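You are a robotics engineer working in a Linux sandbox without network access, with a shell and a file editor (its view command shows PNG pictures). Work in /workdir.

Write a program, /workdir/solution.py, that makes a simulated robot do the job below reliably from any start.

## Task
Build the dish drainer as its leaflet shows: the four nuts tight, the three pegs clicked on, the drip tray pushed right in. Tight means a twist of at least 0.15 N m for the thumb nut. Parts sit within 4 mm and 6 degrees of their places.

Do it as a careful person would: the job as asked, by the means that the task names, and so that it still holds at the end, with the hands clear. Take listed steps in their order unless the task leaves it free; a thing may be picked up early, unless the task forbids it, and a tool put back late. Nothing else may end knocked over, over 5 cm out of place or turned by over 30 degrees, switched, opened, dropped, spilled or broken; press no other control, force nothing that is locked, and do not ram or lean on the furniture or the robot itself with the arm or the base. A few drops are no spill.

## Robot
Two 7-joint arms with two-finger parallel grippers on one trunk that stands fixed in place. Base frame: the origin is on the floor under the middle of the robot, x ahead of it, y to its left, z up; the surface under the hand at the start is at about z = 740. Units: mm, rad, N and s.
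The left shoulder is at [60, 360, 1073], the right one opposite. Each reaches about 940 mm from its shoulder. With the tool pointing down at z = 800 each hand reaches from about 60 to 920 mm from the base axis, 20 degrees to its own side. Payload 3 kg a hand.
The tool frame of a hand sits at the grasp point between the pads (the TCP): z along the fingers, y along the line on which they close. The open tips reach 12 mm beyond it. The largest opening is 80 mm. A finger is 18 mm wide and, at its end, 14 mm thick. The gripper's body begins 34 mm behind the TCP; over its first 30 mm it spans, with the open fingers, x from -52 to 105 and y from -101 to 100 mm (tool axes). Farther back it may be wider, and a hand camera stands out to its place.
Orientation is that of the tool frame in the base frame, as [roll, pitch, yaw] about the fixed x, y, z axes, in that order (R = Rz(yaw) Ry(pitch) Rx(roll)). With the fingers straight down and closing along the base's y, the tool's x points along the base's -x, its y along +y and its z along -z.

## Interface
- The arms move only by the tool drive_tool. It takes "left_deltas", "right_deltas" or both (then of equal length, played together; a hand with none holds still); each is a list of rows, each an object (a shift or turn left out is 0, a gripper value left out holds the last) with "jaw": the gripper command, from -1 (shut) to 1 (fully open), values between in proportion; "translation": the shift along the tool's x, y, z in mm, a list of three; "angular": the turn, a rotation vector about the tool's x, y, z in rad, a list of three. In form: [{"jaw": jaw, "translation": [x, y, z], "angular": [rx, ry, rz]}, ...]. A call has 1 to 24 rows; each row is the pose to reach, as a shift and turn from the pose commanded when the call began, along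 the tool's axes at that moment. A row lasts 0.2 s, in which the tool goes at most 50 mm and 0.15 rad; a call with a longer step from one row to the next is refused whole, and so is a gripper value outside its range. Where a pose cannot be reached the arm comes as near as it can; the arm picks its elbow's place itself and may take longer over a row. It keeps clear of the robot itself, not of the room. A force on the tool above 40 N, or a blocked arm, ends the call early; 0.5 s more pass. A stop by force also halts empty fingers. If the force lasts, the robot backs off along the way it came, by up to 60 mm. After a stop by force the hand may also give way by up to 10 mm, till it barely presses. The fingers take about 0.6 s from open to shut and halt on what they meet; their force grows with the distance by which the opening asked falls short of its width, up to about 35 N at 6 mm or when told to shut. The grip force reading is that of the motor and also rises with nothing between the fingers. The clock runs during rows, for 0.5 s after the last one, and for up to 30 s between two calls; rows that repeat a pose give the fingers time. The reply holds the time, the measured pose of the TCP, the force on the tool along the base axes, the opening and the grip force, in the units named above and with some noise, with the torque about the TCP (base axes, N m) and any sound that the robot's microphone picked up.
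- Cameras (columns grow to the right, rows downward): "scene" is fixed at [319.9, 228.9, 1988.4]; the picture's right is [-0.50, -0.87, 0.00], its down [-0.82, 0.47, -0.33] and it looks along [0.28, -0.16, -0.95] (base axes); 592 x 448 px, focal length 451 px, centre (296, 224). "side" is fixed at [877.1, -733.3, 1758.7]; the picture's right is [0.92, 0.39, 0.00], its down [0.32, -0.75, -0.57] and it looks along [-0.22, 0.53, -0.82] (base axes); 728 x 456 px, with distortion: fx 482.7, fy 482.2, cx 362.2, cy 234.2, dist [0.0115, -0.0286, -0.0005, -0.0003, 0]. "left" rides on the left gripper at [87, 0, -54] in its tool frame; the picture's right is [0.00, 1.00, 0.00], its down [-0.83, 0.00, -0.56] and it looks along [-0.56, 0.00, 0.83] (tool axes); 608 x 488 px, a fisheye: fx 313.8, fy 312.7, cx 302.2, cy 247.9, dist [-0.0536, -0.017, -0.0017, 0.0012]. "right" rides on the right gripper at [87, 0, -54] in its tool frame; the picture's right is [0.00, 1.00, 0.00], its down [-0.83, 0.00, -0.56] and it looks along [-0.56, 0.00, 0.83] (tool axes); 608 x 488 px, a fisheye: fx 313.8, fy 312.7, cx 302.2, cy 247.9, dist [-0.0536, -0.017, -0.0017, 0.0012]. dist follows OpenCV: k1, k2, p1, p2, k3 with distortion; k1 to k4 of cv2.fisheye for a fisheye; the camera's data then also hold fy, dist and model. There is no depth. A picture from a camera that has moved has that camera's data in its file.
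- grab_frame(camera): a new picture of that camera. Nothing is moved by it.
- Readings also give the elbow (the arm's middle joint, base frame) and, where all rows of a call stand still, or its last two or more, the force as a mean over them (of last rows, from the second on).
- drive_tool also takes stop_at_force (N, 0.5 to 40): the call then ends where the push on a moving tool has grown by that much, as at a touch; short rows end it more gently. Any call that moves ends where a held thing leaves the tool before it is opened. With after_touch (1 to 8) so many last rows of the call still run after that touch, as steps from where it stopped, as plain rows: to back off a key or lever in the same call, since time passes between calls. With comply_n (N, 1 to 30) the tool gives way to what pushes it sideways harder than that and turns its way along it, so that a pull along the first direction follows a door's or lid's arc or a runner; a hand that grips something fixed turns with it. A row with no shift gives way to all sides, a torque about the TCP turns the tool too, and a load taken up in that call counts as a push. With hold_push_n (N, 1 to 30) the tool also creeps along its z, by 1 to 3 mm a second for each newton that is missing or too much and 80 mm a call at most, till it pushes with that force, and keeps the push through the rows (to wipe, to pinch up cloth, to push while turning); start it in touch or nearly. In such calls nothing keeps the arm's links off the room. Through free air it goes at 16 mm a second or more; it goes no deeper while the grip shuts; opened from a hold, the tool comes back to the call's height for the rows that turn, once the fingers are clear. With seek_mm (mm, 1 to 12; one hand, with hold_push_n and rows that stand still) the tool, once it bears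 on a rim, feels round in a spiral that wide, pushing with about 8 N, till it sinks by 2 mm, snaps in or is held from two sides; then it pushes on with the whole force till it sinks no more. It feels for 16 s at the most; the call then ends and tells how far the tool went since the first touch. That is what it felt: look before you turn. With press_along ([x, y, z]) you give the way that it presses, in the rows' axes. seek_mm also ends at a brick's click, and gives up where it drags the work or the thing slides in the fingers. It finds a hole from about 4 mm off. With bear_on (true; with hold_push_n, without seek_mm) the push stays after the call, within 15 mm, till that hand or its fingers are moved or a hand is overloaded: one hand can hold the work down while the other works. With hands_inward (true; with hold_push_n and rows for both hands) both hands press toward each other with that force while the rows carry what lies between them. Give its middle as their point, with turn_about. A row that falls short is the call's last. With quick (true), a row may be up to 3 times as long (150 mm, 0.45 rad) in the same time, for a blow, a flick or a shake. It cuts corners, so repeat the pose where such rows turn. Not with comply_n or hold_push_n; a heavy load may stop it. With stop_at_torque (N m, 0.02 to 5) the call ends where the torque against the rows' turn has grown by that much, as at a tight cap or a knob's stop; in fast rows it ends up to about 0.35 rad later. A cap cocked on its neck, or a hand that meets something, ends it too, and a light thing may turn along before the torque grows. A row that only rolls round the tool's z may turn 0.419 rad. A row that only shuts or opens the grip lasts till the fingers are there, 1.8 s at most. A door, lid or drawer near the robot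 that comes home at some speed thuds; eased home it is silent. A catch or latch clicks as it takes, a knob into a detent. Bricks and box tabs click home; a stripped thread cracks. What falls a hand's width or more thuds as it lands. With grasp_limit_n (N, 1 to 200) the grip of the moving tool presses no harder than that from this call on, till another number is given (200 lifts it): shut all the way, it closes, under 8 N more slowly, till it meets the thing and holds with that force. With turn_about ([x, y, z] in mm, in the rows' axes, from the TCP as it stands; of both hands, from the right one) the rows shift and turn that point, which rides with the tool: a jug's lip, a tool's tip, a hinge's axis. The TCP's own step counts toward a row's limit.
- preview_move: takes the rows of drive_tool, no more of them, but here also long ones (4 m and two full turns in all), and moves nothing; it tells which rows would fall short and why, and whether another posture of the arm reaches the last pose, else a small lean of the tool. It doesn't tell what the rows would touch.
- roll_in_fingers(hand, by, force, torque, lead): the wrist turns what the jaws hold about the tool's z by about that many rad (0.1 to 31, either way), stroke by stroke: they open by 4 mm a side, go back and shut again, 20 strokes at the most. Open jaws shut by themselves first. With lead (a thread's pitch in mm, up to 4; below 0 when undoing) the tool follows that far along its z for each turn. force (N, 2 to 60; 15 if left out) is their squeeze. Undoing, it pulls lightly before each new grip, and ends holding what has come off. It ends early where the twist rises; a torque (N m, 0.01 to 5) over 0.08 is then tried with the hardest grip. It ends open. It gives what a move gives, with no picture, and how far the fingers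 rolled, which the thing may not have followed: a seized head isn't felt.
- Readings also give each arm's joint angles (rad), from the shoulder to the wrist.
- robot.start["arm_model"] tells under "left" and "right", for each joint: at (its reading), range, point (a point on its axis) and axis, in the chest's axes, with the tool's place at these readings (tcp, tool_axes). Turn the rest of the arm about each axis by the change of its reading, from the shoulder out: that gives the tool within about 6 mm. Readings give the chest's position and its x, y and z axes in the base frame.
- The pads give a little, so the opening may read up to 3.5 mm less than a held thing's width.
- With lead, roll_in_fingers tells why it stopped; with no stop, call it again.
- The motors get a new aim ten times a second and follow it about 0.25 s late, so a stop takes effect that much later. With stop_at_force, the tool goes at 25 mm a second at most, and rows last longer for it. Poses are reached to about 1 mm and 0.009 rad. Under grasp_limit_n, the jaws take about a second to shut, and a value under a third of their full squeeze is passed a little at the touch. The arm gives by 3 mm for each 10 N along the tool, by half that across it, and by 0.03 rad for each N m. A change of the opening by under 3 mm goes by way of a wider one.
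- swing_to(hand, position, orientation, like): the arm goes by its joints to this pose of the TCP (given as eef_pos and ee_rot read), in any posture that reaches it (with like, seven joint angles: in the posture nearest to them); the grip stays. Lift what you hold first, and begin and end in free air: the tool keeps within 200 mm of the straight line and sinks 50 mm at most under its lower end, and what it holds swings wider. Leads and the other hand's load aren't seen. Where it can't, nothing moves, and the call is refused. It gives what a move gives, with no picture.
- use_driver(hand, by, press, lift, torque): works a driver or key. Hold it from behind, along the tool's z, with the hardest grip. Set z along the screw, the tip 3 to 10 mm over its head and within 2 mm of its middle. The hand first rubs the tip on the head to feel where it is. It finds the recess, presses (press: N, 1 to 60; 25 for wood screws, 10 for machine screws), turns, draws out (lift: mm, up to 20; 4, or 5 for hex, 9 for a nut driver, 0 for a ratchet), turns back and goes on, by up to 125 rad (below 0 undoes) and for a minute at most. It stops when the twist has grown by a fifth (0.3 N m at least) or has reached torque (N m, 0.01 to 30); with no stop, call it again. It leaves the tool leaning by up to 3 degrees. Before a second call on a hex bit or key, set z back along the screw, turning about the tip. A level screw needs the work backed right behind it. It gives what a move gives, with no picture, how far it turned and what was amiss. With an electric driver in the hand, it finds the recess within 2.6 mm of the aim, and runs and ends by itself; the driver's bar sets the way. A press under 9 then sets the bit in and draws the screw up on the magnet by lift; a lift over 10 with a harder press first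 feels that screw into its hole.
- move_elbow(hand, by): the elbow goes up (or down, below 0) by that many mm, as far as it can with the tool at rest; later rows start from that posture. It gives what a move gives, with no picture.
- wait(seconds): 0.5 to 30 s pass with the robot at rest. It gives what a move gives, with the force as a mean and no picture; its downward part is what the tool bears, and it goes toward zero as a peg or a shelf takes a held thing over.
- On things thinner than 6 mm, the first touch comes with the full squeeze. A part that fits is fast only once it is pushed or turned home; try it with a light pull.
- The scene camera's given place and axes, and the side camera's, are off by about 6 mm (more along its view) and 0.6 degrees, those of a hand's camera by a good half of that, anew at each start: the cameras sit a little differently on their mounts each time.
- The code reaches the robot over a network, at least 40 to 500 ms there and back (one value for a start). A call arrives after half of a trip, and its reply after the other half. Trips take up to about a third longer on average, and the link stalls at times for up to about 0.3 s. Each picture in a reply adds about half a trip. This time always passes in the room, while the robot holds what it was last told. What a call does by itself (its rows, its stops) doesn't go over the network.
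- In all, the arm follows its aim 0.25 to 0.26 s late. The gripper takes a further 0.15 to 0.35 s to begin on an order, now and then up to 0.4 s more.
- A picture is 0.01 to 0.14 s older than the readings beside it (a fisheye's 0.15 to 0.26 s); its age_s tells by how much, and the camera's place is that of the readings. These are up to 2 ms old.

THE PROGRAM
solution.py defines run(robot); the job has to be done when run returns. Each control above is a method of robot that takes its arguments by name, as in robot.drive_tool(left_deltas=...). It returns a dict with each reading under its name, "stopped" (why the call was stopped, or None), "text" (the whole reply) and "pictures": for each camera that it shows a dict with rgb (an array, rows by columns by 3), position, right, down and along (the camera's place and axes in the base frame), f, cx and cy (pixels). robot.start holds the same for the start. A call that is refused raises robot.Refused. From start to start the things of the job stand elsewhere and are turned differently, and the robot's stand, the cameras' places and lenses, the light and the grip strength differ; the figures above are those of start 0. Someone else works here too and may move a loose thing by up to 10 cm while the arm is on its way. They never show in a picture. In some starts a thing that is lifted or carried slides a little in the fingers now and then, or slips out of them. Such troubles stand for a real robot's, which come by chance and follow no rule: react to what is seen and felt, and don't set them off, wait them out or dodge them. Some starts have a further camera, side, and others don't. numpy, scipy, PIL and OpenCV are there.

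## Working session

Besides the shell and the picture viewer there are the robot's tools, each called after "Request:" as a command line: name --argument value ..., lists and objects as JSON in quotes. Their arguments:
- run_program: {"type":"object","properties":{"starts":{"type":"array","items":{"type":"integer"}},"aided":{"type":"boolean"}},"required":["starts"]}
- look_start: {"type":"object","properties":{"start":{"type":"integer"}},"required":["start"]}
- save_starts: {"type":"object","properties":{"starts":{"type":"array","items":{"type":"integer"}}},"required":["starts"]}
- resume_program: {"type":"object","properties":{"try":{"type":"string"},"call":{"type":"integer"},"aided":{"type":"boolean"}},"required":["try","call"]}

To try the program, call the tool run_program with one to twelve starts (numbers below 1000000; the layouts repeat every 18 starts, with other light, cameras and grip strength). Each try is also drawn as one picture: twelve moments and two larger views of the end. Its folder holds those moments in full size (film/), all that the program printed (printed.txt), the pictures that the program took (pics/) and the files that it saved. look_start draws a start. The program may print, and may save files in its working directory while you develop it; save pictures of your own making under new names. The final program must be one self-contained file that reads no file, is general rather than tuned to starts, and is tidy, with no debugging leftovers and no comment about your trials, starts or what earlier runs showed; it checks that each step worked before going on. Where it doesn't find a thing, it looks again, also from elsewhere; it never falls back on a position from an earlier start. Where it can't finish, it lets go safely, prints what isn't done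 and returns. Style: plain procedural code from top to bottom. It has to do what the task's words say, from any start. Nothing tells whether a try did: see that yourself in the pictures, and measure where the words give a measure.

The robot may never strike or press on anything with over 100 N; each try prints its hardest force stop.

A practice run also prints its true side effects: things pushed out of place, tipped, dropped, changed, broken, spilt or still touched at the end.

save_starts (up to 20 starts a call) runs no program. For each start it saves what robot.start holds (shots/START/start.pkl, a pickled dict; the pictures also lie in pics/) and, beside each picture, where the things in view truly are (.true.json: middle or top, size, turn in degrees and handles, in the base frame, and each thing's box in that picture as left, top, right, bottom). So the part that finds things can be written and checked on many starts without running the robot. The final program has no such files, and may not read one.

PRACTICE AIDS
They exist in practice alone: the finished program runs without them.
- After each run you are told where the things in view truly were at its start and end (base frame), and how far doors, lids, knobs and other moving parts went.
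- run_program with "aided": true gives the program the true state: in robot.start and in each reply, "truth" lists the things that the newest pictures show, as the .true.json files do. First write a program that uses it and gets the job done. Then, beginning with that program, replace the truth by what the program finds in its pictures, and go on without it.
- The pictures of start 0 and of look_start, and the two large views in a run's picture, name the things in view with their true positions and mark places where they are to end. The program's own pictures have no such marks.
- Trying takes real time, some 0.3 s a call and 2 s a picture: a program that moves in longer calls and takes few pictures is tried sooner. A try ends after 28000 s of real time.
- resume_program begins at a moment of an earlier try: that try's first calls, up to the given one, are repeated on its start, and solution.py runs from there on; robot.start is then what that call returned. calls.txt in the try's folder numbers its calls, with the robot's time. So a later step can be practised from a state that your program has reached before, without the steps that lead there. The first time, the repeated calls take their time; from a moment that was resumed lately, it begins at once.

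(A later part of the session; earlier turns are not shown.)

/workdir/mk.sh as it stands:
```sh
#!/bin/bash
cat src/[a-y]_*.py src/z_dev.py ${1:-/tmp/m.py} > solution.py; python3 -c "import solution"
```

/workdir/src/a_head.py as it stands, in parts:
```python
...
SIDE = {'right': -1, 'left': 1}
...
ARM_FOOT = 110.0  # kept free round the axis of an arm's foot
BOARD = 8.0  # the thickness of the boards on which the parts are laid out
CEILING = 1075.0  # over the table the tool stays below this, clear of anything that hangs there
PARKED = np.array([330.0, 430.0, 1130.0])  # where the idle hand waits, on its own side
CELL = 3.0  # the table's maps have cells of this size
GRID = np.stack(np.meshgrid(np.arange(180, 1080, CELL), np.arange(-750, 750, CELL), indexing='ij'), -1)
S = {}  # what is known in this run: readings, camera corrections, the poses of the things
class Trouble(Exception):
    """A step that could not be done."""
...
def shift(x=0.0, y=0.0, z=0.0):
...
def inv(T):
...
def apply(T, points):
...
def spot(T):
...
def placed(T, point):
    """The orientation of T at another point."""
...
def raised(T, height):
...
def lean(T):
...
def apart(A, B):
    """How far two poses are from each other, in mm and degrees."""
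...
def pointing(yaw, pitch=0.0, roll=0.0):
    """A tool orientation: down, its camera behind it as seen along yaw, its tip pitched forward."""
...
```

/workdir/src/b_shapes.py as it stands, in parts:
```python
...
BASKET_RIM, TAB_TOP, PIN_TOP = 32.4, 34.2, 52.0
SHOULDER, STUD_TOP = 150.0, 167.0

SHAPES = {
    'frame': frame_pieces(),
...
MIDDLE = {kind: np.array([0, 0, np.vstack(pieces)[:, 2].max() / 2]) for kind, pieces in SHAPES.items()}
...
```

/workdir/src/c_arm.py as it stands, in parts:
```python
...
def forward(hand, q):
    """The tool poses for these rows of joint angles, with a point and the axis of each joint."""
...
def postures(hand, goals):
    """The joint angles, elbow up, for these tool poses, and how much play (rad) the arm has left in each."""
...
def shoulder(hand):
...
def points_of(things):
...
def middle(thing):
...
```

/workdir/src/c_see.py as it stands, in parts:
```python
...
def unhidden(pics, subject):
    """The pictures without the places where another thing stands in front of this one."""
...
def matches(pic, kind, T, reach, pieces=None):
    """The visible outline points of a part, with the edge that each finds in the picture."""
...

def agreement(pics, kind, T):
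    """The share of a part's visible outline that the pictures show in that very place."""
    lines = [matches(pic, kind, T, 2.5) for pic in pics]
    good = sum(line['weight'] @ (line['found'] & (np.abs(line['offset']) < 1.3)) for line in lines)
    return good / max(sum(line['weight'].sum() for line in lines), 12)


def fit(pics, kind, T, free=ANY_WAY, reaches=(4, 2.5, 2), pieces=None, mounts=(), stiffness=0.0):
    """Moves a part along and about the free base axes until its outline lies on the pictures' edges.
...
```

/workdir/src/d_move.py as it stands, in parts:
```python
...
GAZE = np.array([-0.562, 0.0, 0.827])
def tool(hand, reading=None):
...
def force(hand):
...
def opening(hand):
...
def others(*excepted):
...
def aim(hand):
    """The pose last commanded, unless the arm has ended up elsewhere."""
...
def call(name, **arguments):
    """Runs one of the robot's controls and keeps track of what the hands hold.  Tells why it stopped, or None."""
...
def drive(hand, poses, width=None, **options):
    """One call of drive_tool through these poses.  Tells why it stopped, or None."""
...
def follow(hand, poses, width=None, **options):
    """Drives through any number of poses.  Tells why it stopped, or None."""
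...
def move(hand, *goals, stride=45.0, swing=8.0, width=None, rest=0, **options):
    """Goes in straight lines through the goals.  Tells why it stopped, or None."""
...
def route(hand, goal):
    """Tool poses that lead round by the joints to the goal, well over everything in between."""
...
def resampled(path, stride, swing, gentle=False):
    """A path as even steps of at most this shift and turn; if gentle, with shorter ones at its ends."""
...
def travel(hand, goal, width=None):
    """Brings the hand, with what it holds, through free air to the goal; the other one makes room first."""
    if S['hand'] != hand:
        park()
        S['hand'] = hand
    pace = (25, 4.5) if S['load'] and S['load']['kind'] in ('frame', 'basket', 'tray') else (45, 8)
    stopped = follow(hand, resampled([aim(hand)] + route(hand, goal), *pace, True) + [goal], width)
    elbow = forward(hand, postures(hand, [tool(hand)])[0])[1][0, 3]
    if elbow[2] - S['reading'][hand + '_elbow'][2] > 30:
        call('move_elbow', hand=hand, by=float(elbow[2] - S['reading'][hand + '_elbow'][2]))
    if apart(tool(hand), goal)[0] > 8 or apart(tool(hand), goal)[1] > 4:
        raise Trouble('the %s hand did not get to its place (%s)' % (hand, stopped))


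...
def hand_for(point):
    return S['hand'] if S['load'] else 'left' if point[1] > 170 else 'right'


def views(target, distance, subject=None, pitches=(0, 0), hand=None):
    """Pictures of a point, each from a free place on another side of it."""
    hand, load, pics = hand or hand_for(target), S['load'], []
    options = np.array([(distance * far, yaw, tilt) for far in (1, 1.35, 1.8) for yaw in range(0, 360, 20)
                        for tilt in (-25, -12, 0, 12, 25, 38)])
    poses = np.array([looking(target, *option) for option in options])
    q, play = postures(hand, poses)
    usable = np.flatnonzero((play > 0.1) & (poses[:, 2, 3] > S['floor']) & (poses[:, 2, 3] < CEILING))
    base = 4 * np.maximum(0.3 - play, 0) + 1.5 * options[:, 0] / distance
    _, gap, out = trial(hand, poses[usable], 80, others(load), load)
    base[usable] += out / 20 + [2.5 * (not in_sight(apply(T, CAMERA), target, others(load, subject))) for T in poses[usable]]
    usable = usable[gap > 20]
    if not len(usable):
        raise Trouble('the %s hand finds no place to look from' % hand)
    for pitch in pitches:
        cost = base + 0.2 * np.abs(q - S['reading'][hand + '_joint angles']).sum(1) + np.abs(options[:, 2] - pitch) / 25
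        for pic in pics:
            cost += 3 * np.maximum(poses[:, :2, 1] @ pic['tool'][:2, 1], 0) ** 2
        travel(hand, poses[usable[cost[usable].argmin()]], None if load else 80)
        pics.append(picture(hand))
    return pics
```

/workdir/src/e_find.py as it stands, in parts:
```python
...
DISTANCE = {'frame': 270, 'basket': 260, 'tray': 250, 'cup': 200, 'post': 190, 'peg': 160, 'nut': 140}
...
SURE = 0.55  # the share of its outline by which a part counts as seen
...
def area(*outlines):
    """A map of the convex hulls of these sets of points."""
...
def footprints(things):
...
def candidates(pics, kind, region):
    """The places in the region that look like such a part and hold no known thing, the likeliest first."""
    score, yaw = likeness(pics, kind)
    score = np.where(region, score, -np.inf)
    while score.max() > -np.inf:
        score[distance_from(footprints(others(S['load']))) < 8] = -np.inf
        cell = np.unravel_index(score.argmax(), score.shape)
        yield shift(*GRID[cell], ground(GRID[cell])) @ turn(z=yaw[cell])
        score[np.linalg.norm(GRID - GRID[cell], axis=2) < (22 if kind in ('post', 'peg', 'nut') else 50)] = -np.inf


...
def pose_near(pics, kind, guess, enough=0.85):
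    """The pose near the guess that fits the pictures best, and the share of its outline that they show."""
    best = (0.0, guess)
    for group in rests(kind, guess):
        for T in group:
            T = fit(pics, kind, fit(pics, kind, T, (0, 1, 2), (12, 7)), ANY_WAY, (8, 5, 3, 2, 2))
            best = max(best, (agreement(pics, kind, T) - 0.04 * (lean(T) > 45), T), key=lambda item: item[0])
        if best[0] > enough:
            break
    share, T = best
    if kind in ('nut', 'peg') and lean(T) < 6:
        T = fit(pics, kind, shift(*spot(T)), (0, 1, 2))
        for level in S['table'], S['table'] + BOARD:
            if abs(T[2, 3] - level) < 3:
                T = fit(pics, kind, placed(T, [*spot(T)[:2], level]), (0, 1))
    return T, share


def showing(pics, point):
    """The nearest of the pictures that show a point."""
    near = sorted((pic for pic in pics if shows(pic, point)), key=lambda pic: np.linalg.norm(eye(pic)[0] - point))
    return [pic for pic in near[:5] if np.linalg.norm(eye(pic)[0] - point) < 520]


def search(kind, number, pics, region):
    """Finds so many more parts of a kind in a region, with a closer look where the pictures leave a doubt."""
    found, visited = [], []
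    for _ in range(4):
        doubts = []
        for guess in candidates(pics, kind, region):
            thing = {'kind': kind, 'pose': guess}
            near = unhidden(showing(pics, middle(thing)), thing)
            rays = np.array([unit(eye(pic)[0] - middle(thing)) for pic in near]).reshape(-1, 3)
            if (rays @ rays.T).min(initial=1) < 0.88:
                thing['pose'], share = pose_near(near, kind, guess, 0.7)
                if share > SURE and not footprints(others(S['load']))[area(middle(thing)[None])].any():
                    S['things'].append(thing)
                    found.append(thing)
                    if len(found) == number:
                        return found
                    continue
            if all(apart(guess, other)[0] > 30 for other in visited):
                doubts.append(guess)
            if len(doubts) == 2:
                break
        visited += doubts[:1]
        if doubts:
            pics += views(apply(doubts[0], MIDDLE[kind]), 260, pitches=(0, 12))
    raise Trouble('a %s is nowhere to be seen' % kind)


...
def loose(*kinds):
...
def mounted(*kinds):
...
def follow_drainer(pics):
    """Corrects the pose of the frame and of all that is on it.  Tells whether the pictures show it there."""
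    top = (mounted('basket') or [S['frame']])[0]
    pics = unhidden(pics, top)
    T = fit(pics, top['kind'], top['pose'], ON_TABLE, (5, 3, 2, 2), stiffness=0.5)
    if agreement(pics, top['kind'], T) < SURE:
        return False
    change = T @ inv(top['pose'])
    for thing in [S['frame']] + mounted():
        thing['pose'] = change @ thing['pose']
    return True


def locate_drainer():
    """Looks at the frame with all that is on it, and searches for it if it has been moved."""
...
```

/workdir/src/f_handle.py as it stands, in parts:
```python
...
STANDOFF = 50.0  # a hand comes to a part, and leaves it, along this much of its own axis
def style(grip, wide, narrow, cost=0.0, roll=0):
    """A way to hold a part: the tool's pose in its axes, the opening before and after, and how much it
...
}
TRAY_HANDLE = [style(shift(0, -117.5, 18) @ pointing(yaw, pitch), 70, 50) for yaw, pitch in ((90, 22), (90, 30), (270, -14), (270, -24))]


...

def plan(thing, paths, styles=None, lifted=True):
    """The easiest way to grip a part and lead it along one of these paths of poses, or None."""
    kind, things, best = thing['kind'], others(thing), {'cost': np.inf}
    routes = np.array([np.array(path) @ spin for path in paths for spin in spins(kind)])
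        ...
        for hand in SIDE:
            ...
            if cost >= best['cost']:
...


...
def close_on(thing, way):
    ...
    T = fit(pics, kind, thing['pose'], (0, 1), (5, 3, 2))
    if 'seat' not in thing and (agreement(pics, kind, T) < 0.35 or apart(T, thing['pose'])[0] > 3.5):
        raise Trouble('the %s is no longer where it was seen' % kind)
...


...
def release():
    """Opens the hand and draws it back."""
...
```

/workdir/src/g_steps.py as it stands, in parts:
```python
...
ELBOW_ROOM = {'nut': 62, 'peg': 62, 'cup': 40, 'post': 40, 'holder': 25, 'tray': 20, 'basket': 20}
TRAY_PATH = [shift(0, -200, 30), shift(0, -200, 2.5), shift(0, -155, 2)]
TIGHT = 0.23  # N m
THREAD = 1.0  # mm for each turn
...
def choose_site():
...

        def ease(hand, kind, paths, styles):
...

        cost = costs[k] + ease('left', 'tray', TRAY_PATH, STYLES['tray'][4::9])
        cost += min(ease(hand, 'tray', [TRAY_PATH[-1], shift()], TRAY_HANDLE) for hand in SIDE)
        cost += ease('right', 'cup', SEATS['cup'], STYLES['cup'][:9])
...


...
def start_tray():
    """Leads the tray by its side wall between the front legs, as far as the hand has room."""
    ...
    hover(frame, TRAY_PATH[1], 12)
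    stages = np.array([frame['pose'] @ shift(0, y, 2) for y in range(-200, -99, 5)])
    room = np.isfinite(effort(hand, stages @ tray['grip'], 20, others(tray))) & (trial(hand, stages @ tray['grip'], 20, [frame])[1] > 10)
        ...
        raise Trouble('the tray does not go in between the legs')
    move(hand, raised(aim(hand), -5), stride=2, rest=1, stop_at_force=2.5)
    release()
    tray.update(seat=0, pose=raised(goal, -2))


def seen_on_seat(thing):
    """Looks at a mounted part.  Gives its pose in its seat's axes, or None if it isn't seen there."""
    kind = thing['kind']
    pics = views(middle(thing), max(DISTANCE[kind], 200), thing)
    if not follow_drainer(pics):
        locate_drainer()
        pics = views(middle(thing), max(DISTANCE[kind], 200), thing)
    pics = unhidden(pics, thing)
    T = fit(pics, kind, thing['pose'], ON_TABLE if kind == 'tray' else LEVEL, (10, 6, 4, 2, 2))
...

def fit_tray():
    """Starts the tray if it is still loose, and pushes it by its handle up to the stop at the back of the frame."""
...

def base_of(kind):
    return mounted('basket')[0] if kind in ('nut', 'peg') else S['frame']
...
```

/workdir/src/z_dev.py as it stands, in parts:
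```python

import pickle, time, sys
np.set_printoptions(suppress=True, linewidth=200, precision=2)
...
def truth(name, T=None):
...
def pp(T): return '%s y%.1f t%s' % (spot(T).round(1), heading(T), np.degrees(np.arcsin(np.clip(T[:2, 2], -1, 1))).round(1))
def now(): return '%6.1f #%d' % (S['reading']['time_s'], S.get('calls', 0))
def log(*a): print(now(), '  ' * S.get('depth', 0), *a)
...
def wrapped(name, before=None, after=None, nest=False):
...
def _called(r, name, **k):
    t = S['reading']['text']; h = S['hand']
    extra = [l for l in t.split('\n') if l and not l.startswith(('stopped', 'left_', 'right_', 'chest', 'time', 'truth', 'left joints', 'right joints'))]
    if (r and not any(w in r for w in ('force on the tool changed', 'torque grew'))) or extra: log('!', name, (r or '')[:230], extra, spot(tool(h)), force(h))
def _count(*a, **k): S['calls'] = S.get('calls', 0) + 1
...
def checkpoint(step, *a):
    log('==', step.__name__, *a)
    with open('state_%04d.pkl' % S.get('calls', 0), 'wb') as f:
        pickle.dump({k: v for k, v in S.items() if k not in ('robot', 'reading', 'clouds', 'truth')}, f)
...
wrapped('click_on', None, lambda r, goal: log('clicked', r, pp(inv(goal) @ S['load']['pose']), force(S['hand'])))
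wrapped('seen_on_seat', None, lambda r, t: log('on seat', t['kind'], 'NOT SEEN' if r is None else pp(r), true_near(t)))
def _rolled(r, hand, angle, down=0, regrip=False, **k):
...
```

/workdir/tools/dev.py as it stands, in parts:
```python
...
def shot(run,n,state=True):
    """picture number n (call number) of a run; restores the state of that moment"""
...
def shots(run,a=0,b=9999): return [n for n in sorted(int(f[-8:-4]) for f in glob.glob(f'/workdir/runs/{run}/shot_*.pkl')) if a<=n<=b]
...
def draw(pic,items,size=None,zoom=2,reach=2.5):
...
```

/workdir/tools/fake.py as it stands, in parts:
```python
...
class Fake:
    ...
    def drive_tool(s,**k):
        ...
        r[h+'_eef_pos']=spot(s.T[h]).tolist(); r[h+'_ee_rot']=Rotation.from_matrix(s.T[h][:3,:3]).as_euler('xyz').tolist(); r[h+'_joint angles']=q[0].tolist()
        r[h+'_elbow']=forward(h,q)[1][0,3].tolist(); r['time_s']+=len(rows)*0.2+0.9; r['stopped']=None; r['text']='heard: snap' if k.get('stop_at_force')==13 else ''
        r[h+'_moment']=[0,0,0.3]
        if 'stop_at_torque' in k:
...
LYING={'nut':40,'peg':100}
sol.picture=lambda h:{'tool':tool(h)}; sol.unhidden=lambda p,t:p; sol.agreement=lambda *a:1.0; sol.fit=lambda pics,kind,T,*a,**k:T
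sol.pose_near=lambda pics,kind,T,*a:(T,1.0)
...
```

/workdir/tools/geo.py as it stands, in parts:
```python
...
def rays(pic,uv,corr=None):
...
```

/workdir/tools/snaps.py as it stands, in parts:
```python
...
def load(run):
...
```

View /workdir/view/a.png

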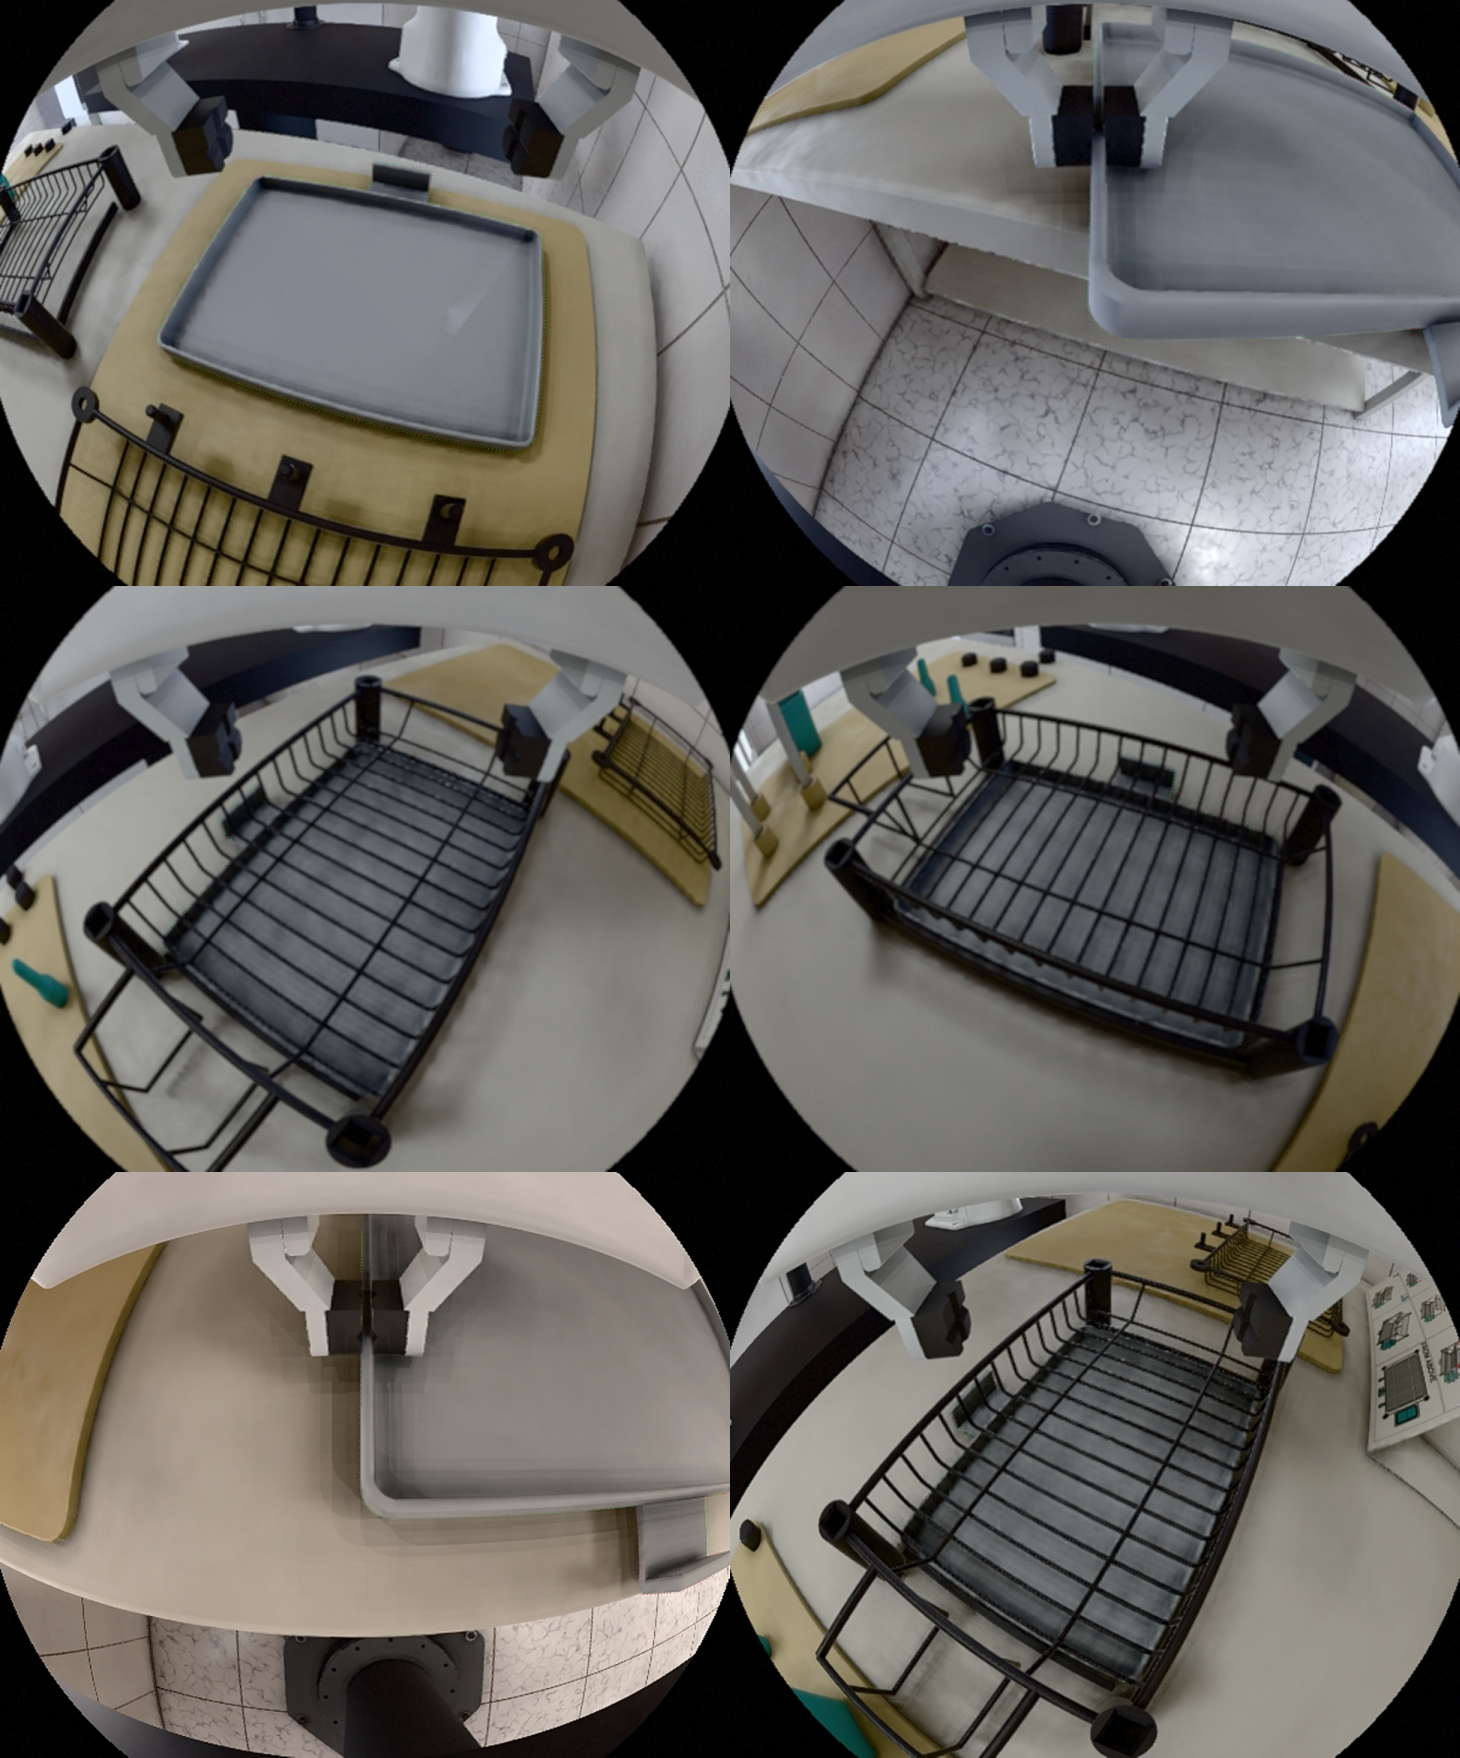

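```bash
cd /workdir && cat > /tmp/a.py <<'E'
import sys; sys.path.insert(0,'tools')
from dev import *
tiles=[]
for run,n in (('022_start3',68),('022_start3',77),('022_start12',80),('022_start12',115)):
    n=shots(run,0,n)[-1]; p=shot(run,n)
    tr=[t for t in S['things'] if t['kind']=='tray'][0]
    q=unhidden([p],tr)
    T=fit(q,'tray',tr['pose'],(0,1),(5,3,2))
    print(run,n,pp(tr['pose']),pp(T),agreement(q,'tray',tr['pose']),agreement(q,'tray',T),[pp(x) for x in truth('tray',p['truth'])],[pp(x) for x in truth('frame',p['truth'])])
    tiles.append(cv2.resize(draw(q[0],[('tray',tr['pose'])],zoom=3),None,fx=.4,fy=.4,interpolation=cv2.INTER_AREA))
cv2.imwrite('view/a.png',np.vstack([np.hstack(tiles[k:k+2]) for k in (0,2)])[...,::-1])
E
export OMP_NUM_THREADS=1; python3 /tmp/a.py; sed -n 84,90p runs/022_start3/calls.txt
```

```text
022_start3 68 [470.  378.7 748.6] y-85.1 t[-0.3  0. ] [469.7 378.9 748.6] y-85.1 t[-0.3  0. ] 0.5584864961404703 0.2933464249294665 ['[469.9 378.4 748. ] y-85.0 t[0. 0.]'] ['[568.2   0.1 740. ] y-72.0 t[0. 0.]']
022_start3 77 [470.  378.6 747.6] y-85.1 t[-0.3  0.1] [470.9 378.9 747.6] y-85.1 t[-0.3  0.1] 0.6483126923420693 0.7520657413659376 ['[469.9 378.4 748. ] y-85.0 t[0. 0.]'] ['[568.2   0.1 740. ] y-72.0 t[0. 0.]']
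022_start12 80 [399.2 348.  748.9] y-92.0 t[-0.   0.1] [399.4 347.9 748.9] y-92.0 t[-0.   0.1] 0.969170303137292 0.9746934002233245 ['[399.  347.4 748. ] y-92.0 t[0. 0.]'] ['[568.  -55.5 740. ] y-90.0 t[0. 0.]']
022_start12 115 [418.2 -54.9 740.4] y-89.7 t[0. 0.] [418.5 -55.  740.4] y-89.7 t[0. 0.] 0.9517169219086448 0.9740489392681735 ['[418. -55. 740.] y-90.0 t[0. 0.]'] ['[568.  -55.5 740. ] y-90.0 t[0. 0.]']
84 228.3 s drive_tool
85 228.4 s grab_frame
86 230.8 s drive_tool
87 232.1 s drive_tool
88 232.9 s drive_tool
89 238.6 s drive_tool
90 241.2 s drive_tool
```

View /workdir/view/a.png

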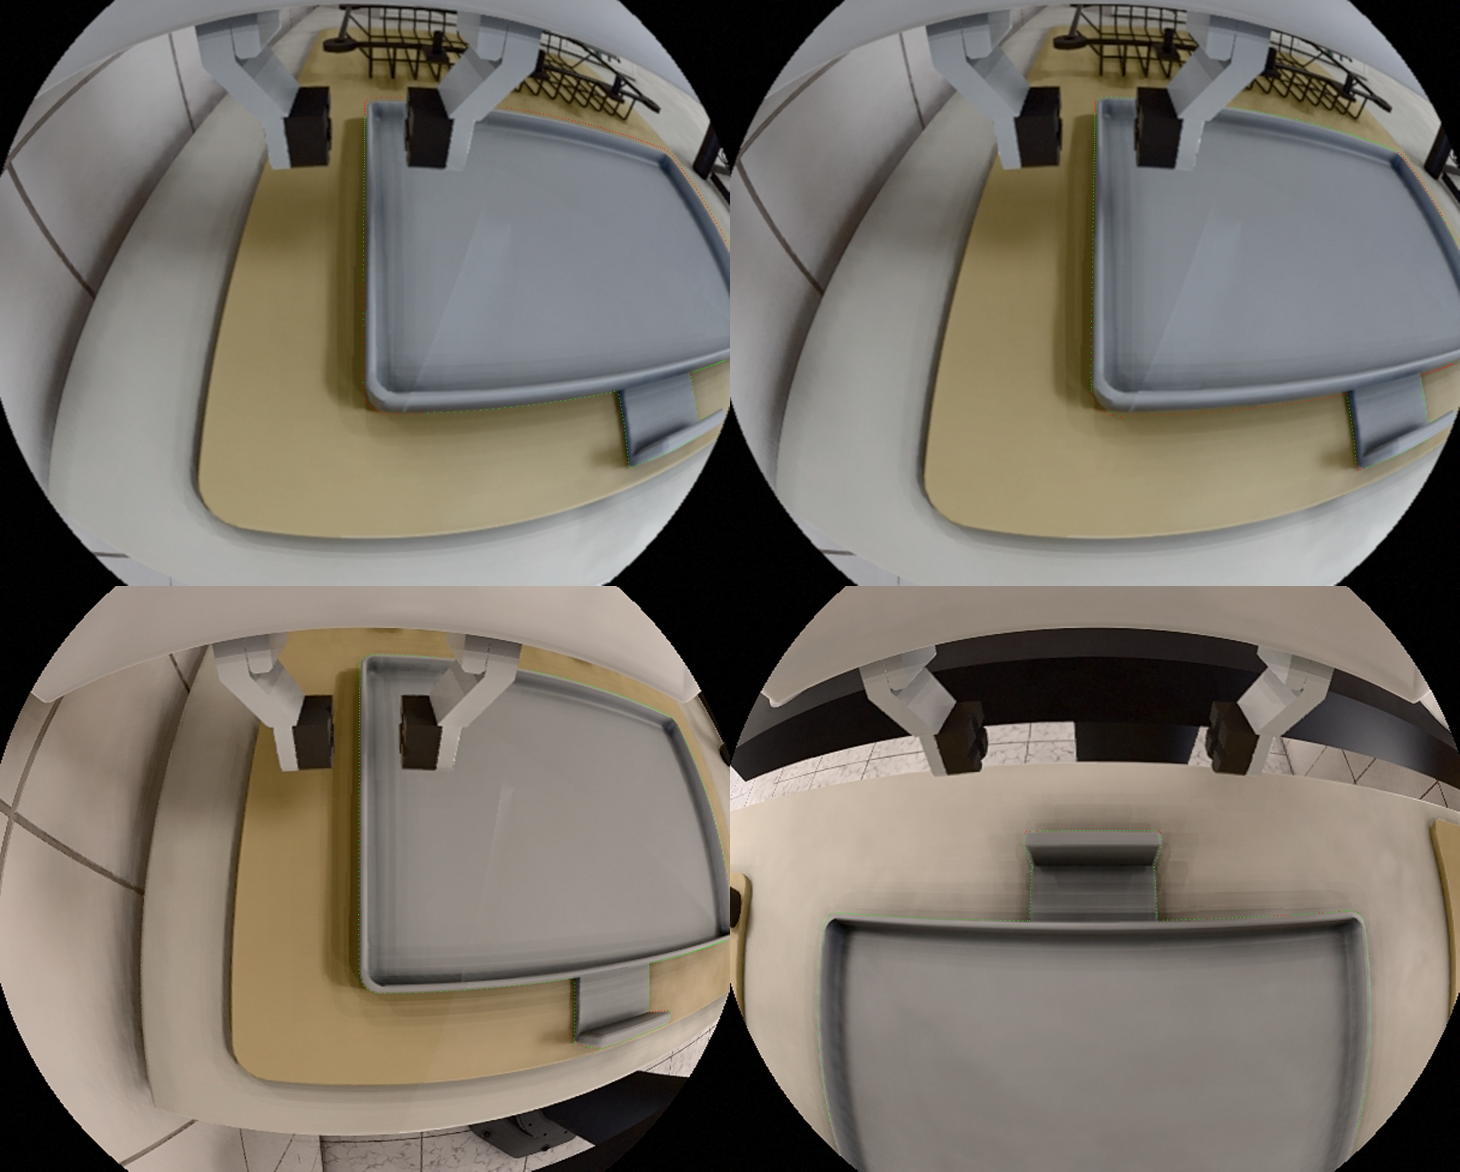

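```bash
cd /workdir
python3 - <<'E'
def sub(p,*pairs):
    s=open(p).read()
    for a,b in pairs:
        assert s.count(a)==1,(p,s.count(a),a)
        s=s.replace(a,b)
    open(p,'w').write(s)
sub('src/a_head.py',("PARKED = np.array([330.0, 430.0, 1130.0])","PARKED = np.array([450.0, 430.0, 1075.0])"))
sub('src/c_see.py',
('''def agreement(pics, kind, T):
    """The share of a part's visible outline that the pictures show in that very place."""
    lines = [matches(pic, kind, T, 2.5) for pic in pics]
    good = sum(line['weight'] @ (line['found'] & (np.abs(line['offset']) < 1.3)) for line in lines)
    return good / max(sum(line['weight'].sum() for line in lines), 12)
''','''def agreement(pics, kind, T, slack=1.3, least=12):
    """The share of a part's visible outline (counted as no less than so many points) that the
    pictures show in that very place, to within so many pixels."""
    lines = [matches(pic, kind, T, slack + 1.2) for pic in pics]
    good = sum(line['weight'] @ (line['found'] & (np.abs(line['offset']) < slack)) for line in lines)
    return good / max(sum(line['weight'].sum() for line in lines), least)
'''))
sub('src/d_move.py',
('''    stopped = follow(hand, resampled([aim(hand)] + route(hand, goal), *pace, True) + [goal], width)
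    elbow = forward(hand, postures(hand, [tool(hand)])[0])[1][0, 3]
    if elbow[2] - S['reading'][hand + '_elbow'][2] > 30:
        call('move_elbow', hand=hand, by=float(elbow[2] - S['reading'][hand + '_elbow'][2]))
    if apart(tool(hand), goal)[0] > 8 or apart(tool(hand), goal)[1] > 4:
        raise Trouble('the %s hand did not get to its place (%s)' % (hand, stopped))
''','''    poses = resampled([aim(hand)] + route(hand, goal), *pace, True) + [goal]
    for leg in np.array_split(poses, (len(poses) + 23) // 24):
        stopped = drive(hand, leg, width)
        raise_elbow(hand)
        if stopped:
            break
    if apart(tool(hand), goal)[0] > 8 or apart(tool(hand), goal)[1] > 4:
        raise Trouble('the %s hand did not get to its place (%s)' % (hand, stopped))


def raise_elbow(hand):
    """Brings back an elbow that has swung out sideways."""
    elbow = forward(hand, postures(hand, [tool(hand)])[0])[1][0, 3]
    miss = elbow - S['reading'][hand + '_elbow']
    if np.linalg.norm(miss) > 50:
        call('move_elbow', hand=hand, by=float(max(miss[2], 0) + 10))
'''),
("""    return S['hand'] if S['load'] else 'left' if point[1] > 170 else 'right'""",
 """    return S['hand'] if S['load'] or abs(point[1]) < 150 else 'left' if point[1] > 0 else 'right'"""),
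("""    base = 4 * np.maximum(0.3 - play, 0) + 1.5 * options[:, 0] / distance
""","""    base = 4 * np.maximum(0.3 - play, 0) + 4 * np.maximum(-0.3 - q[:, 1], 0) + 1.5 * options[:, 0] / distance
"""),
("""            cost += 3 * np.maximum(poses[:, :2, 1] @ pic['tool'][:2, 1], 0) ** 2
""","""            cost += 3 * np.maximum(poses[:, :2, 1] @ pic['tool'][:2, 1], 0) ** 2
            cost += 50 * np.maximum(poses[:, :3, :3] @ GAZE @ pic['axes'][2] - 0.8, 0)
"""))
sub('src/e_find.py',
("""    score = np.where(region, score, -np.inf)
""","""    feet = np.min([np.linalg.norm(GRID - shoulder(hand)[:2], axis=2) for hand in SIDE], 0) < ARM_FOOT + 70
    score = np.where(region & ~feet, score, -np.inf)
"""),
("""    share, T = best
    if kind in ('nut', 'peg') and lean(T) < 6:
""","""    share, T = best
    if kind == 'post' and lean(T) < 6:
        T = fit(pics, kind, placed(T, [*spot(T)[:2], S['table'] + BOARD]), (0, 1, 3, 4, 5))
    if kind in ('nut', 'peg') and lean(T) < 6:
"""),
("""def showing(pics, point):""",'''def stands_free(thing):
    """Whether a part rests on the table or on a board, and in no known thing's place."""
    height = points_of([thing])[:, 2].min() - S['table']
    return -6 < height < BOARD + 6 and not footprints(others(S['load']))[area(middle(thing)[None])].any()


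def showing(pics, point):'''),
("""            if (rays @ rays.T).min(initial=1) < 0.88:
""","""            if (rays @ rays.T).min(initial=1) < (0.97 if any(apart(guess, T)[0] < 30 for T in visited) else 0.88):
"""),
("""                if share > SURE and not footprints(others(S['load']))[area(middle(thing)[None])].any():
""","""                if share > (0.8 if doubts else SURE) and stands_free(thing):
"""),
("""    if agreement(pics, top['kind'], T) < SURE:
""","""    if agreement(pics, top['kind'], T, least=400) < SURE:
"""))
sub('src/f_handle.py',
("""TRAY_HANDLE = [style(shift(0, -117.5, 18) @ pointing(yaw, pitch), 70, 50) for yaw, pitch in ((90, 22), (90, 30), (270, -14), (270, -24))]
""","""# The tray is pushed by its handle with the leading edges of both fingertips.
TRAY_PUSH = [style(shift(*TRAY_HANDLE) @ pointing(yaw, pitch) @ shift(9 * np.sign(pitch), 0, -12), 16, 16)
             for yaw, pitch in ((90, 17), (90, 24), (90, 32), (270, -9), (270, -18), (270, -28))]
"""),
("""(agreement(pics, kind, T) < 0.35 or""","""(agreement(pics, kind, T, 3.5) < 0.45 or"""))
sub('src/b_shapes.py',
("""SHOULDER, STUD_TOP = 150.0, 167.0
""","""SHOULDER, STUD_TOP = 150.0, 167.0
TRAY_HANDLE = (0, -116.8, 14)  # a point on its front face
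"""))
sub('src/g_steps.py',
("""TRAY_PATH = [shift(0, -200, 30), shift(0, -200, 2.5), shift(0, -155, 2)]
""","""TRAY_PATH = [shift(0, -200, 30), shift(0, -200, 5), shift(0, -155, 5)]
TRAY_SLIDE = [shift(y=y) for y in (-160, -100, -70, -40, 0)]
"""),
("""ease(hand, 'tray', [TRAY_PATH[-1], shift()], TRAY_HANDLE)""","""ease(hand, 'tray', TRAY_SLIDE, TRAY_PUSH)"""),
("""frame['pose'] @ shift(0, y, 2) for y""","""frame['pose'] @ shift(0, y, 5) for y"""),
("""    move(hand, raised(aim(hand), -5), stride=2, rest=1, stop_at_force=2.5)
    release()
    tray.update(seat=0, pose=raised(goal, -2))
""","""    move(hand, raised(aim(hand), -8), stride=2, rest=1, stop_at_force=2.5)
    release()
    tray.update(seat=0, pose=raised(goal, -5))
"""),
("""    pics = views(middle(thing), max(DISTANCE[kind], 200), thing)
    if not follow_drainer(pics):
        locate_drainer()
        pics = views(middle(thing), max(DISTANCE[kind], 200), thing)
""","""    point = TRAY_HANDLE if kind == 'tray' else MIDDLE[kind]
    pics = views(apply(thing['pose'], point), 200, thing)
    if not follow_drainer(pics):
        locate_drainer()
        pics = views(apply(thing['pose'], point), 200, thing)
"""))
s=open('src/g_steps.py').read()
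a=s.index('def fit_tray():'); b=s.index('def base_of(')
s=s[:a]+'''def push_tray():
    """Pushes the tray by its handle up to the stop at the back of the frame.  Tells whether it was felt to stop there."""
    frame, tray = S['frame'], mounted('tray')[0]
    out = (inv(frame['pose']) @ tray['pose'])[1, 3] - 8
    path = np.array([frame['pose'] @ shift(y=y) for y in np.linspace(out, 0, 7)])
    way = plan(dict(tray, pose=path[0]), [path], TRAY_PUSH, lifted=False, things=others(tray))
    if not way:
        raise Trouble('the handle of the tray is out of reach')
    hand, G = way['hand'], way['style']['grip']
    travel(hand, path[0] @ G @ shift(z=-STANDOFF), way['style']['wide'])
    stopped = move(hand, path[0] @ G, stride=12, rest=1, stop_at_force=4)
    if not stopped:
        stopped = (move(hand, frame['pose'] @ shift(y=-6) @ G, stride=5, stop_at_force=4)
                   or move(hand, frame['pose'] @ shift(y=5) @ G, stride=1.2, rest=2, stop_at_force=3))
    reached = (inv(frame['pose']) @ tool(hand) @ inv(G))[1, 3]
    tray['pose'] = frame['pose'] @ shift(y=np.clip(reached, out + 8, 1))
    move(hand, frame['pose'] @ shift(y=reached - 5) @ G @ shift(z=-STANDOFF), stride=15)
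    return stopped and reached > -1.5


def fit_tray():
    """Starts the tray if it is still loose, and sees to it that it is right in."""
    if loose('tray'):
        start_tray()
    for _ in range(3):
        offset = seen_on_seat(mounted('tray')[0])
        if offset is not None and offset[1, 3] > -2 or push_tray():
            return
    raise Trouble('the tray does not go right in')


'''+s[b:]
open('src/g_steps.py','w').write(s)
sub('src/f_handle.py',
('''def plan(thing, paths, styles=None, lifted=True):''','''def plan(thing, paths, styles=None, lifted=True, things=None):'''),
("""    kind, things, best = thing['kind'], others(thing), {'cost': np.inf}""","""    kind, things, best = thing['kind'], things or others(thing), {'cost': np.inf}"""))
sub('src/z_dev.py',
("""    extra = [l for l in t.split('\\n') if l and not l.startswith(('stopped',""","""    rd = S['reading']; rows = k.get(h + '_deltas', [])
    with open('calls.log', 'a') as f:
        print(now(), sys._getframe(2).f_code.co_name, '<'.join(fr.name for fr in traceback.extract_stack()[-4:-12:-1] if fr.name not in ('g', 'follow', 'drive', 'persist', 'build', 'run')), name, h[0], len(rows), rows and np.round(rows[-1].get('translation', 0), 1), {a: b for a, b in k.items() if 'deltas' not in a},
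              'STOP ' + r[:90] if r else '', spot(tool(h)), 'F', force(h), 'M', rd[h + '_moment'], 'w', opening(h), 'q', np.round(rd[h + '_joint angles'], 2), 'e', np.round(rd[h + '_elbow']), file=f)
    extra = [l for l in t.split('\\n') if l and not l.startswith(('stops so far', 'stopped',"""),
("import pickle, time, sys","import pickle, time, sys, traceback"),
("wrapped('seen_on_seat',","wrapped('push_tray', None, lambda r: log('pushed', r, S['hand'], pp(inv(S['frame']['pose']) @ mounted('tray')[0]['pose'])))\nwrapped('seen_on_seat',"))
E
cat > tools/sub.py <<'E'
def sub(p,*pairs):
    s=open(p).read()
    for a,b in pairs:
        assert s.count(a)==1,(p,s.count(a),a)
        s=s.replace(a,b)
    open(p,'w').write(s)
E
./mk.sh /tmp/m0.py; export OMP_NUM_THREADS=1; mkdir -p /tmp/dry; cd /workdir; (python3 tools/fake.py 1 > /tmp/dry/1.txt 2>&1 & python3 tools/fake.py 15 > /tmp/dry/15.txt 2>&1; wait); tail -n 60 /tmp/dry/1.txt | cut -c1-170; tail -n 30 /tmp/dry/15.txt | cut -c1-170; rm -f calls.log state_*.pkl
```

```text
###### 1
   0.0 #0  == place_frame
   0.0 #0  site [570.  14. 740.] y-81.0 t[0. 0.] []
   0.0 #0  located frame [551.2   3.4 740. ] y-13.0 t[0. 0.] 1.00 
   6.9 #3  closed left frame cost 0.3 pitch 12 w 3.5 path 0
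   9.8 #4  regard same 1.00 
  24.7 #9  located frame [570.  14. 740.] y-81.0 t[0. 0.] 1.00 
  24.7 #9  == <lambda>
  24.7 #9  == <lambda>
  24.7 #9  == fit_tray
  24.7 #9  located tray [451.4 366.1 748. ] y-175.0 t[0. 0.] 1.00 
  33.6 #12  closed left tray cost 0.9 pitch 0 w 3 path 0
  36.1 #13  regard same 1.00 
  44.9 #15  regard same 1.00 
Traceback (most recent call last):
  File "/workdir/tools/fake.py", line 63, in <module>
    try: dry(st)
         ~~~^^^^
  File "/workdir/tools/fake.py", line 36, in dry
    build()
    ~~~~~^^
  File "/workdir/solution.py", line 1561, in build
    persist(fit_tray)
    ~~~~~~~^^^^^^^^^^
  File "/workdir/tools/fake.py", line 51, in persist
    try: return step(*a)
                ~~~~^^^^
  File "/workdir/solution.py", line 1393, in fit_tray
    start_tray()
    ~~~~~~~~~~^^
  File "/workdir/solution.py", line 1338, in start_tray
    hover(frame, TRAY_PATH[1], 12)
    ~~~~~^^^^^^^^^^^^^^^^^^^^^^^^^
  File "/workdir/solution.py", line 1249, in hover
    if not follow_drainer(regard()) and not checked:
           ~~~~~~~~~~~~~~^^^^^^^^^^
  File "/workdir/solution.py", line 1613, in g
    try: r = f(*a, **k)
             ~^^^^^^^^^
  File "/workdir/solution.py", line 1010, in follow_drainer
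    if agreement(pics, top['kind'], T, least=400) < SURE:
       ~~~~~~~~~^^^^^^^^^^^^^^^^^^^^^^^^^^^^^^^^^
TypeError: <lambda>() got an unexpected keyword argument 'least'
  52.9 #17  regard same 1.00 
Traceback (most recent call last):
  File "/workdir/tools/fake.py", line 63, in <module>
    try: dry(st)
         ~~~^^^^
  File "/workdir/tools/fake.py", line 36, in dry
    build()
    ~~~~~^^
  File "/workdir/solution.py", line 1561, in build
    persist(fit_tray)
    ~~~~~~~^^^^^^^^^^
  File "/workdir/tools/fake.py", line 51, in persist
    try: return step(*a)
                ~~~~^^^^
  File "/workdir/solution.py", line 1393, in fit_tray
    start_tray()
    ~~~~~~~~~~^^
  File "/workdir/solution.py", line 1338, in start_tray
    hover(frame, TRAY_PATH[1], 12)
    ~~~~~^^^^^^^^^^^^^^^^^^^^^^^^^
  File "/workdir/solution.py", line 1249, in hover
    if not follow_drainer(regard()) and not checked:
           ~~~~~~~~~~~~~~^^^^^^^^^^
  File "/workdir/solution.py", line 1613, in g
    try: r = f(*a, **k)
             ~^^^^^^^^^
  File "/workdir/solution.py", line 1010, in follow_drainer
    if agreement(pics, top['kind'], T, least=400) < SURE:
       ~~~~~~~~~^^^^^^^^^^^^^^^^^^^^^^^^^^^^^^^^^
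TypeError: <lambda>() got an unexpected keyword argument 'least'
```

```bash
cd /workdir && python3 - <<'E'
import sys; sys.path.insert(0,'tools')
from sub import sub
sub('tools/fake.py',("sol.agreement=lambda *a:1.0","sol.agreement=lambda *a,**k:1.0"),
("""r['text']='heard: snap' if k.get('stop_at_force')==13 else ''""","""r['text']='heard: snap' if k.get('stop_at_force')==13 else ''
        if k.get('stop_at_force')==3: r['stopped']='force on the tool changed'"""))
sub('src/z_dev.py',("""    log('==', step.__name__, *a)
""","""    log('==', step.__name__, *a); S['step'] = step.__name__, a, len(mounted('peg'))
"""))
E
cat > tools/res.sh <<'E'
#!/bin/bash
# tools/res.sh RUN CALL [extra.py]: build a solution.py that goes on from that saved step
f=$(printf "/workdir/runs/%s/state_%04d.pkl" $1 $2); ls $f || exit 1
cat > /tmp/mr.py <<F
_build, _persist = build, persist
def persist(step, *a):
    if 'wait_for' in S:
        if (step.__name__, a, len(mounted('peg'))) != S['wait_for'] and not (step.__name__, a) in (('mount', ('post',)), ('fit_nut', ()), ('mount', ('peg',))): return []
        del S['wait_for']
    return _persist(step, *a)
def build():
    S.update(pickle.load(open('$f', 'rb'))); S['wait_for'] = S['step']
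    _build()
F
cat $3 /dev/null >> /tmp/mr.py
cd /workdir; ./mk.sh /tmp/mr.py
E
chmod +x tools/res.sh; ./mk.sh /tmp/m0.py; export OMP_NUM_THREADS=1; cd /workdir; (python3 tools/fake.py 1 > /tmp/dry/1.txt 2>&1 & python3 tools/fake.py 15 > /tmp/dry/15.txt 2>&1; wait); grep -v "regard\|drainer\|located" /tmp/dry/1.txt | cut -c1-150 | head -40;  grep -v "regard\|drainer\|located" /tmp/dry/15.txt | cut -c1-150 | head -32; tail -n 2 /tmp/dry/15.txt; rm -f calls.log state_*.pkl
```

```text
###### 1
   0.0 #0  == place_frame
   0.0 #0  site [570.  14. 740.] y-81.0 t[0. 0.] []
   6.9 #3  closed left frame cost 0.3 pitch 12 w 3.5 path 0
  24.7 #9  == <lambda>
  24.7 #9  == <lambda>
  24.7 #9  == fit_tray
  33.6 #12  closed left tray cost 0.9 pitch 0 w 3 path 0
  58.8 #20  on seat tray [  -0. -120.    0.] y-0.0 t[0. 0.] 
  80.0 #26  pushed True left [-0.  1.  0.] y-0.0 t[0. 0.]
  80.0 #26  == mount cup
  94.7 #31  closed right cup cost 1.3 pitch 19 w 56 path 0
 110.2 #36  lowered [-0.  0. -4.] y0.0 t[-0. -0.] [-0.8 -0.1 -0.5] False
 114.0 #38  on seat cup [0. 0. 0.] y0.0 t[0. 0.] 
 114.0 #38  == mount post
 122.5 #41  closed right post cost 1.4 pitch 0 w 12 path 3
 141.0 #46  lowered [ 0. -0. -4.] y0.0 t[ 0. -0.] [-0.8 -0.1 -0.5] False
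 144.8 #48  on seat post [-0.  0.  0.] y0.0 t[0. 0.] 
 144.8 #48  == mount post
 153.3 #51  closed right post cost 0.1 pitch 0 w 12 path 1
 168.7 #55  lowered [ 0. -0. -4.] y0.0 t[0. 0.] [-0.8 -0.1 -0.5] False
 172.5 #57  on seat post [-0. -0.  0.] y0.0 t[0. 0.] 
 172.5 #57  == mount post
 184.1 #61  closed right post cost 1.0 pitch 0 w 12 path 1
 199.5 #65  lowered [ 0.  0. -4.] y0.0 t[-0.  0.] [-0.8 -0.1 -0.5] False
 203.3 #67  on seat post [0. 0. 0.] y0.0 t[0. 0.] 
 203.3 #67  == mount post
 212.2 #70  closed right post cost 1.1 pitch 0 w 12 path 0
 230.7 #75  lowered [-0. -0. -4.] y0.0 t[ 0. -0.] [-0.8 -0.1 -0.5] False
 234.5 #77  on seat post [0. 0. 0.] y0.0 t[0. 0.] 
 234.5 #77  == mount basket
 250.6 #82  closed left basket cost 0.5 pitch 8 w 3 path 0
 265.1 #87  lowered [-0. -0. -4.] y0.0 t[-0. -0.] [ 0.  -0.3 -1.2] False
 268.9 #89  on seat basket [-0. -0.  0.] y0.0 t[0. 0.] 
 268.9 #89  == fit_nut
 277.6 #92  closed left nut cost 2.5 pitch 0 w 25 path 0
 290.8 #96  lowered [-0. -0. -4.] y0.0 t[-0. -0.] [ 0.  -0.3 -1.2] False
 346.5 #111  roll stopped 38.2 [632.05 165.57 939.5 ] [ 0.  -0.3 -1.2] [0, 0, 0.3]
 352.7 #115  tight True turned 38.4 twist 0.30 [632.05 165.57 939.5 ] [ 0.  -0.3 -1.2]
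 356.5 #117  == fit_nut
###### 15
   0.0 #0  == place_frame
   0.0 #0  site [570.  42. 740.] y-90.0 t[0. 0.] []
  11.2 #4  closed right frame cost 0.3 pitch 12 w 3.5 path 0
  30.8 #10  == <lambda>
  30.8 #10  == <lambda>
  30.8 #10  == fit_tray
  42.6 #14  closed left tray cost 0.3 pitch 0 w 3 path 0
  66.4 #22  on seat tray [   0. -130.    0.] y0.0 t[0. 0.] 
  95.6 #30  pushed True right [0. 1. 0.] y0.0 t[0. 0.]
  95.6 #30  == mount cup
 107.4 #34  closed right cup cost 3.7 pitch 19 w 56 path 0
 124.7 #39  lowered [-0. -0. -4.] y-0.0 t[-0. -0.] [-0.8 -0.1 -0.5] False
 128.5 #41  on seat cup [0. 0. 0.] y0.0 t[0. 0.] 
 128.5 #41  == mount post
 136.8 #44  closed right post cost 1.4 pitch 0 w 12 path 3
 155.1 #49  lowered [ 0. -0. -4.] y-0.0 t[0. 0.] [-0.8 -0.1 -0.5] False
 158.9 #51  on seat post [0. 0. 0.] y0.0 t[0. 0.] 
 158.9 #51  == mount post
 167.2 #54  closed right post cost 0.1 pitch 0 w 12 path 1
 182.4 #58  lowered [ 0. -0. -4.] y-0.0 t[0. 0.] [-0.8 -0.1 -0.5] False
 186.2 #60  on seat post [0. 0. 0.] y0.0 t[0. 0.] 
 186.2 #60  == mount post
 197.6 #64  closed right post cost 1.0 pitch 0 w 12 path 1
 213.0 #68  lowered [ 0.  0. -4.] y-0.0 t[-0.  0.] [-0.8 -0.1 -0.5] False
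 216.8 #70  on seat post [0. 0. 0.] y0.0 t[0. 0.] 
 216.8 #70  == mount post
 228.6 #74  closed right post cost 1.0 pitch 15 w 12 path 0
 244.0 #78  lowered [-0. -0. -4.] y-0.0 t[ 0. -0.] [-0.8 -0.1 -0.5] False
 247.8 #80  on seat post [0. 0. 0.] y0.0 t[0. 0.] 
 247.8 #80  == mount basket
 263.7 #85  closed left basket cost 0.5 pitch 8 w 3 path 0
 759.0 #248  on seat peg [0. 0. 0.] y0.0 t[0. 0.] 
###### cpu 128.9804654121399 sim 759.0000000000006
```

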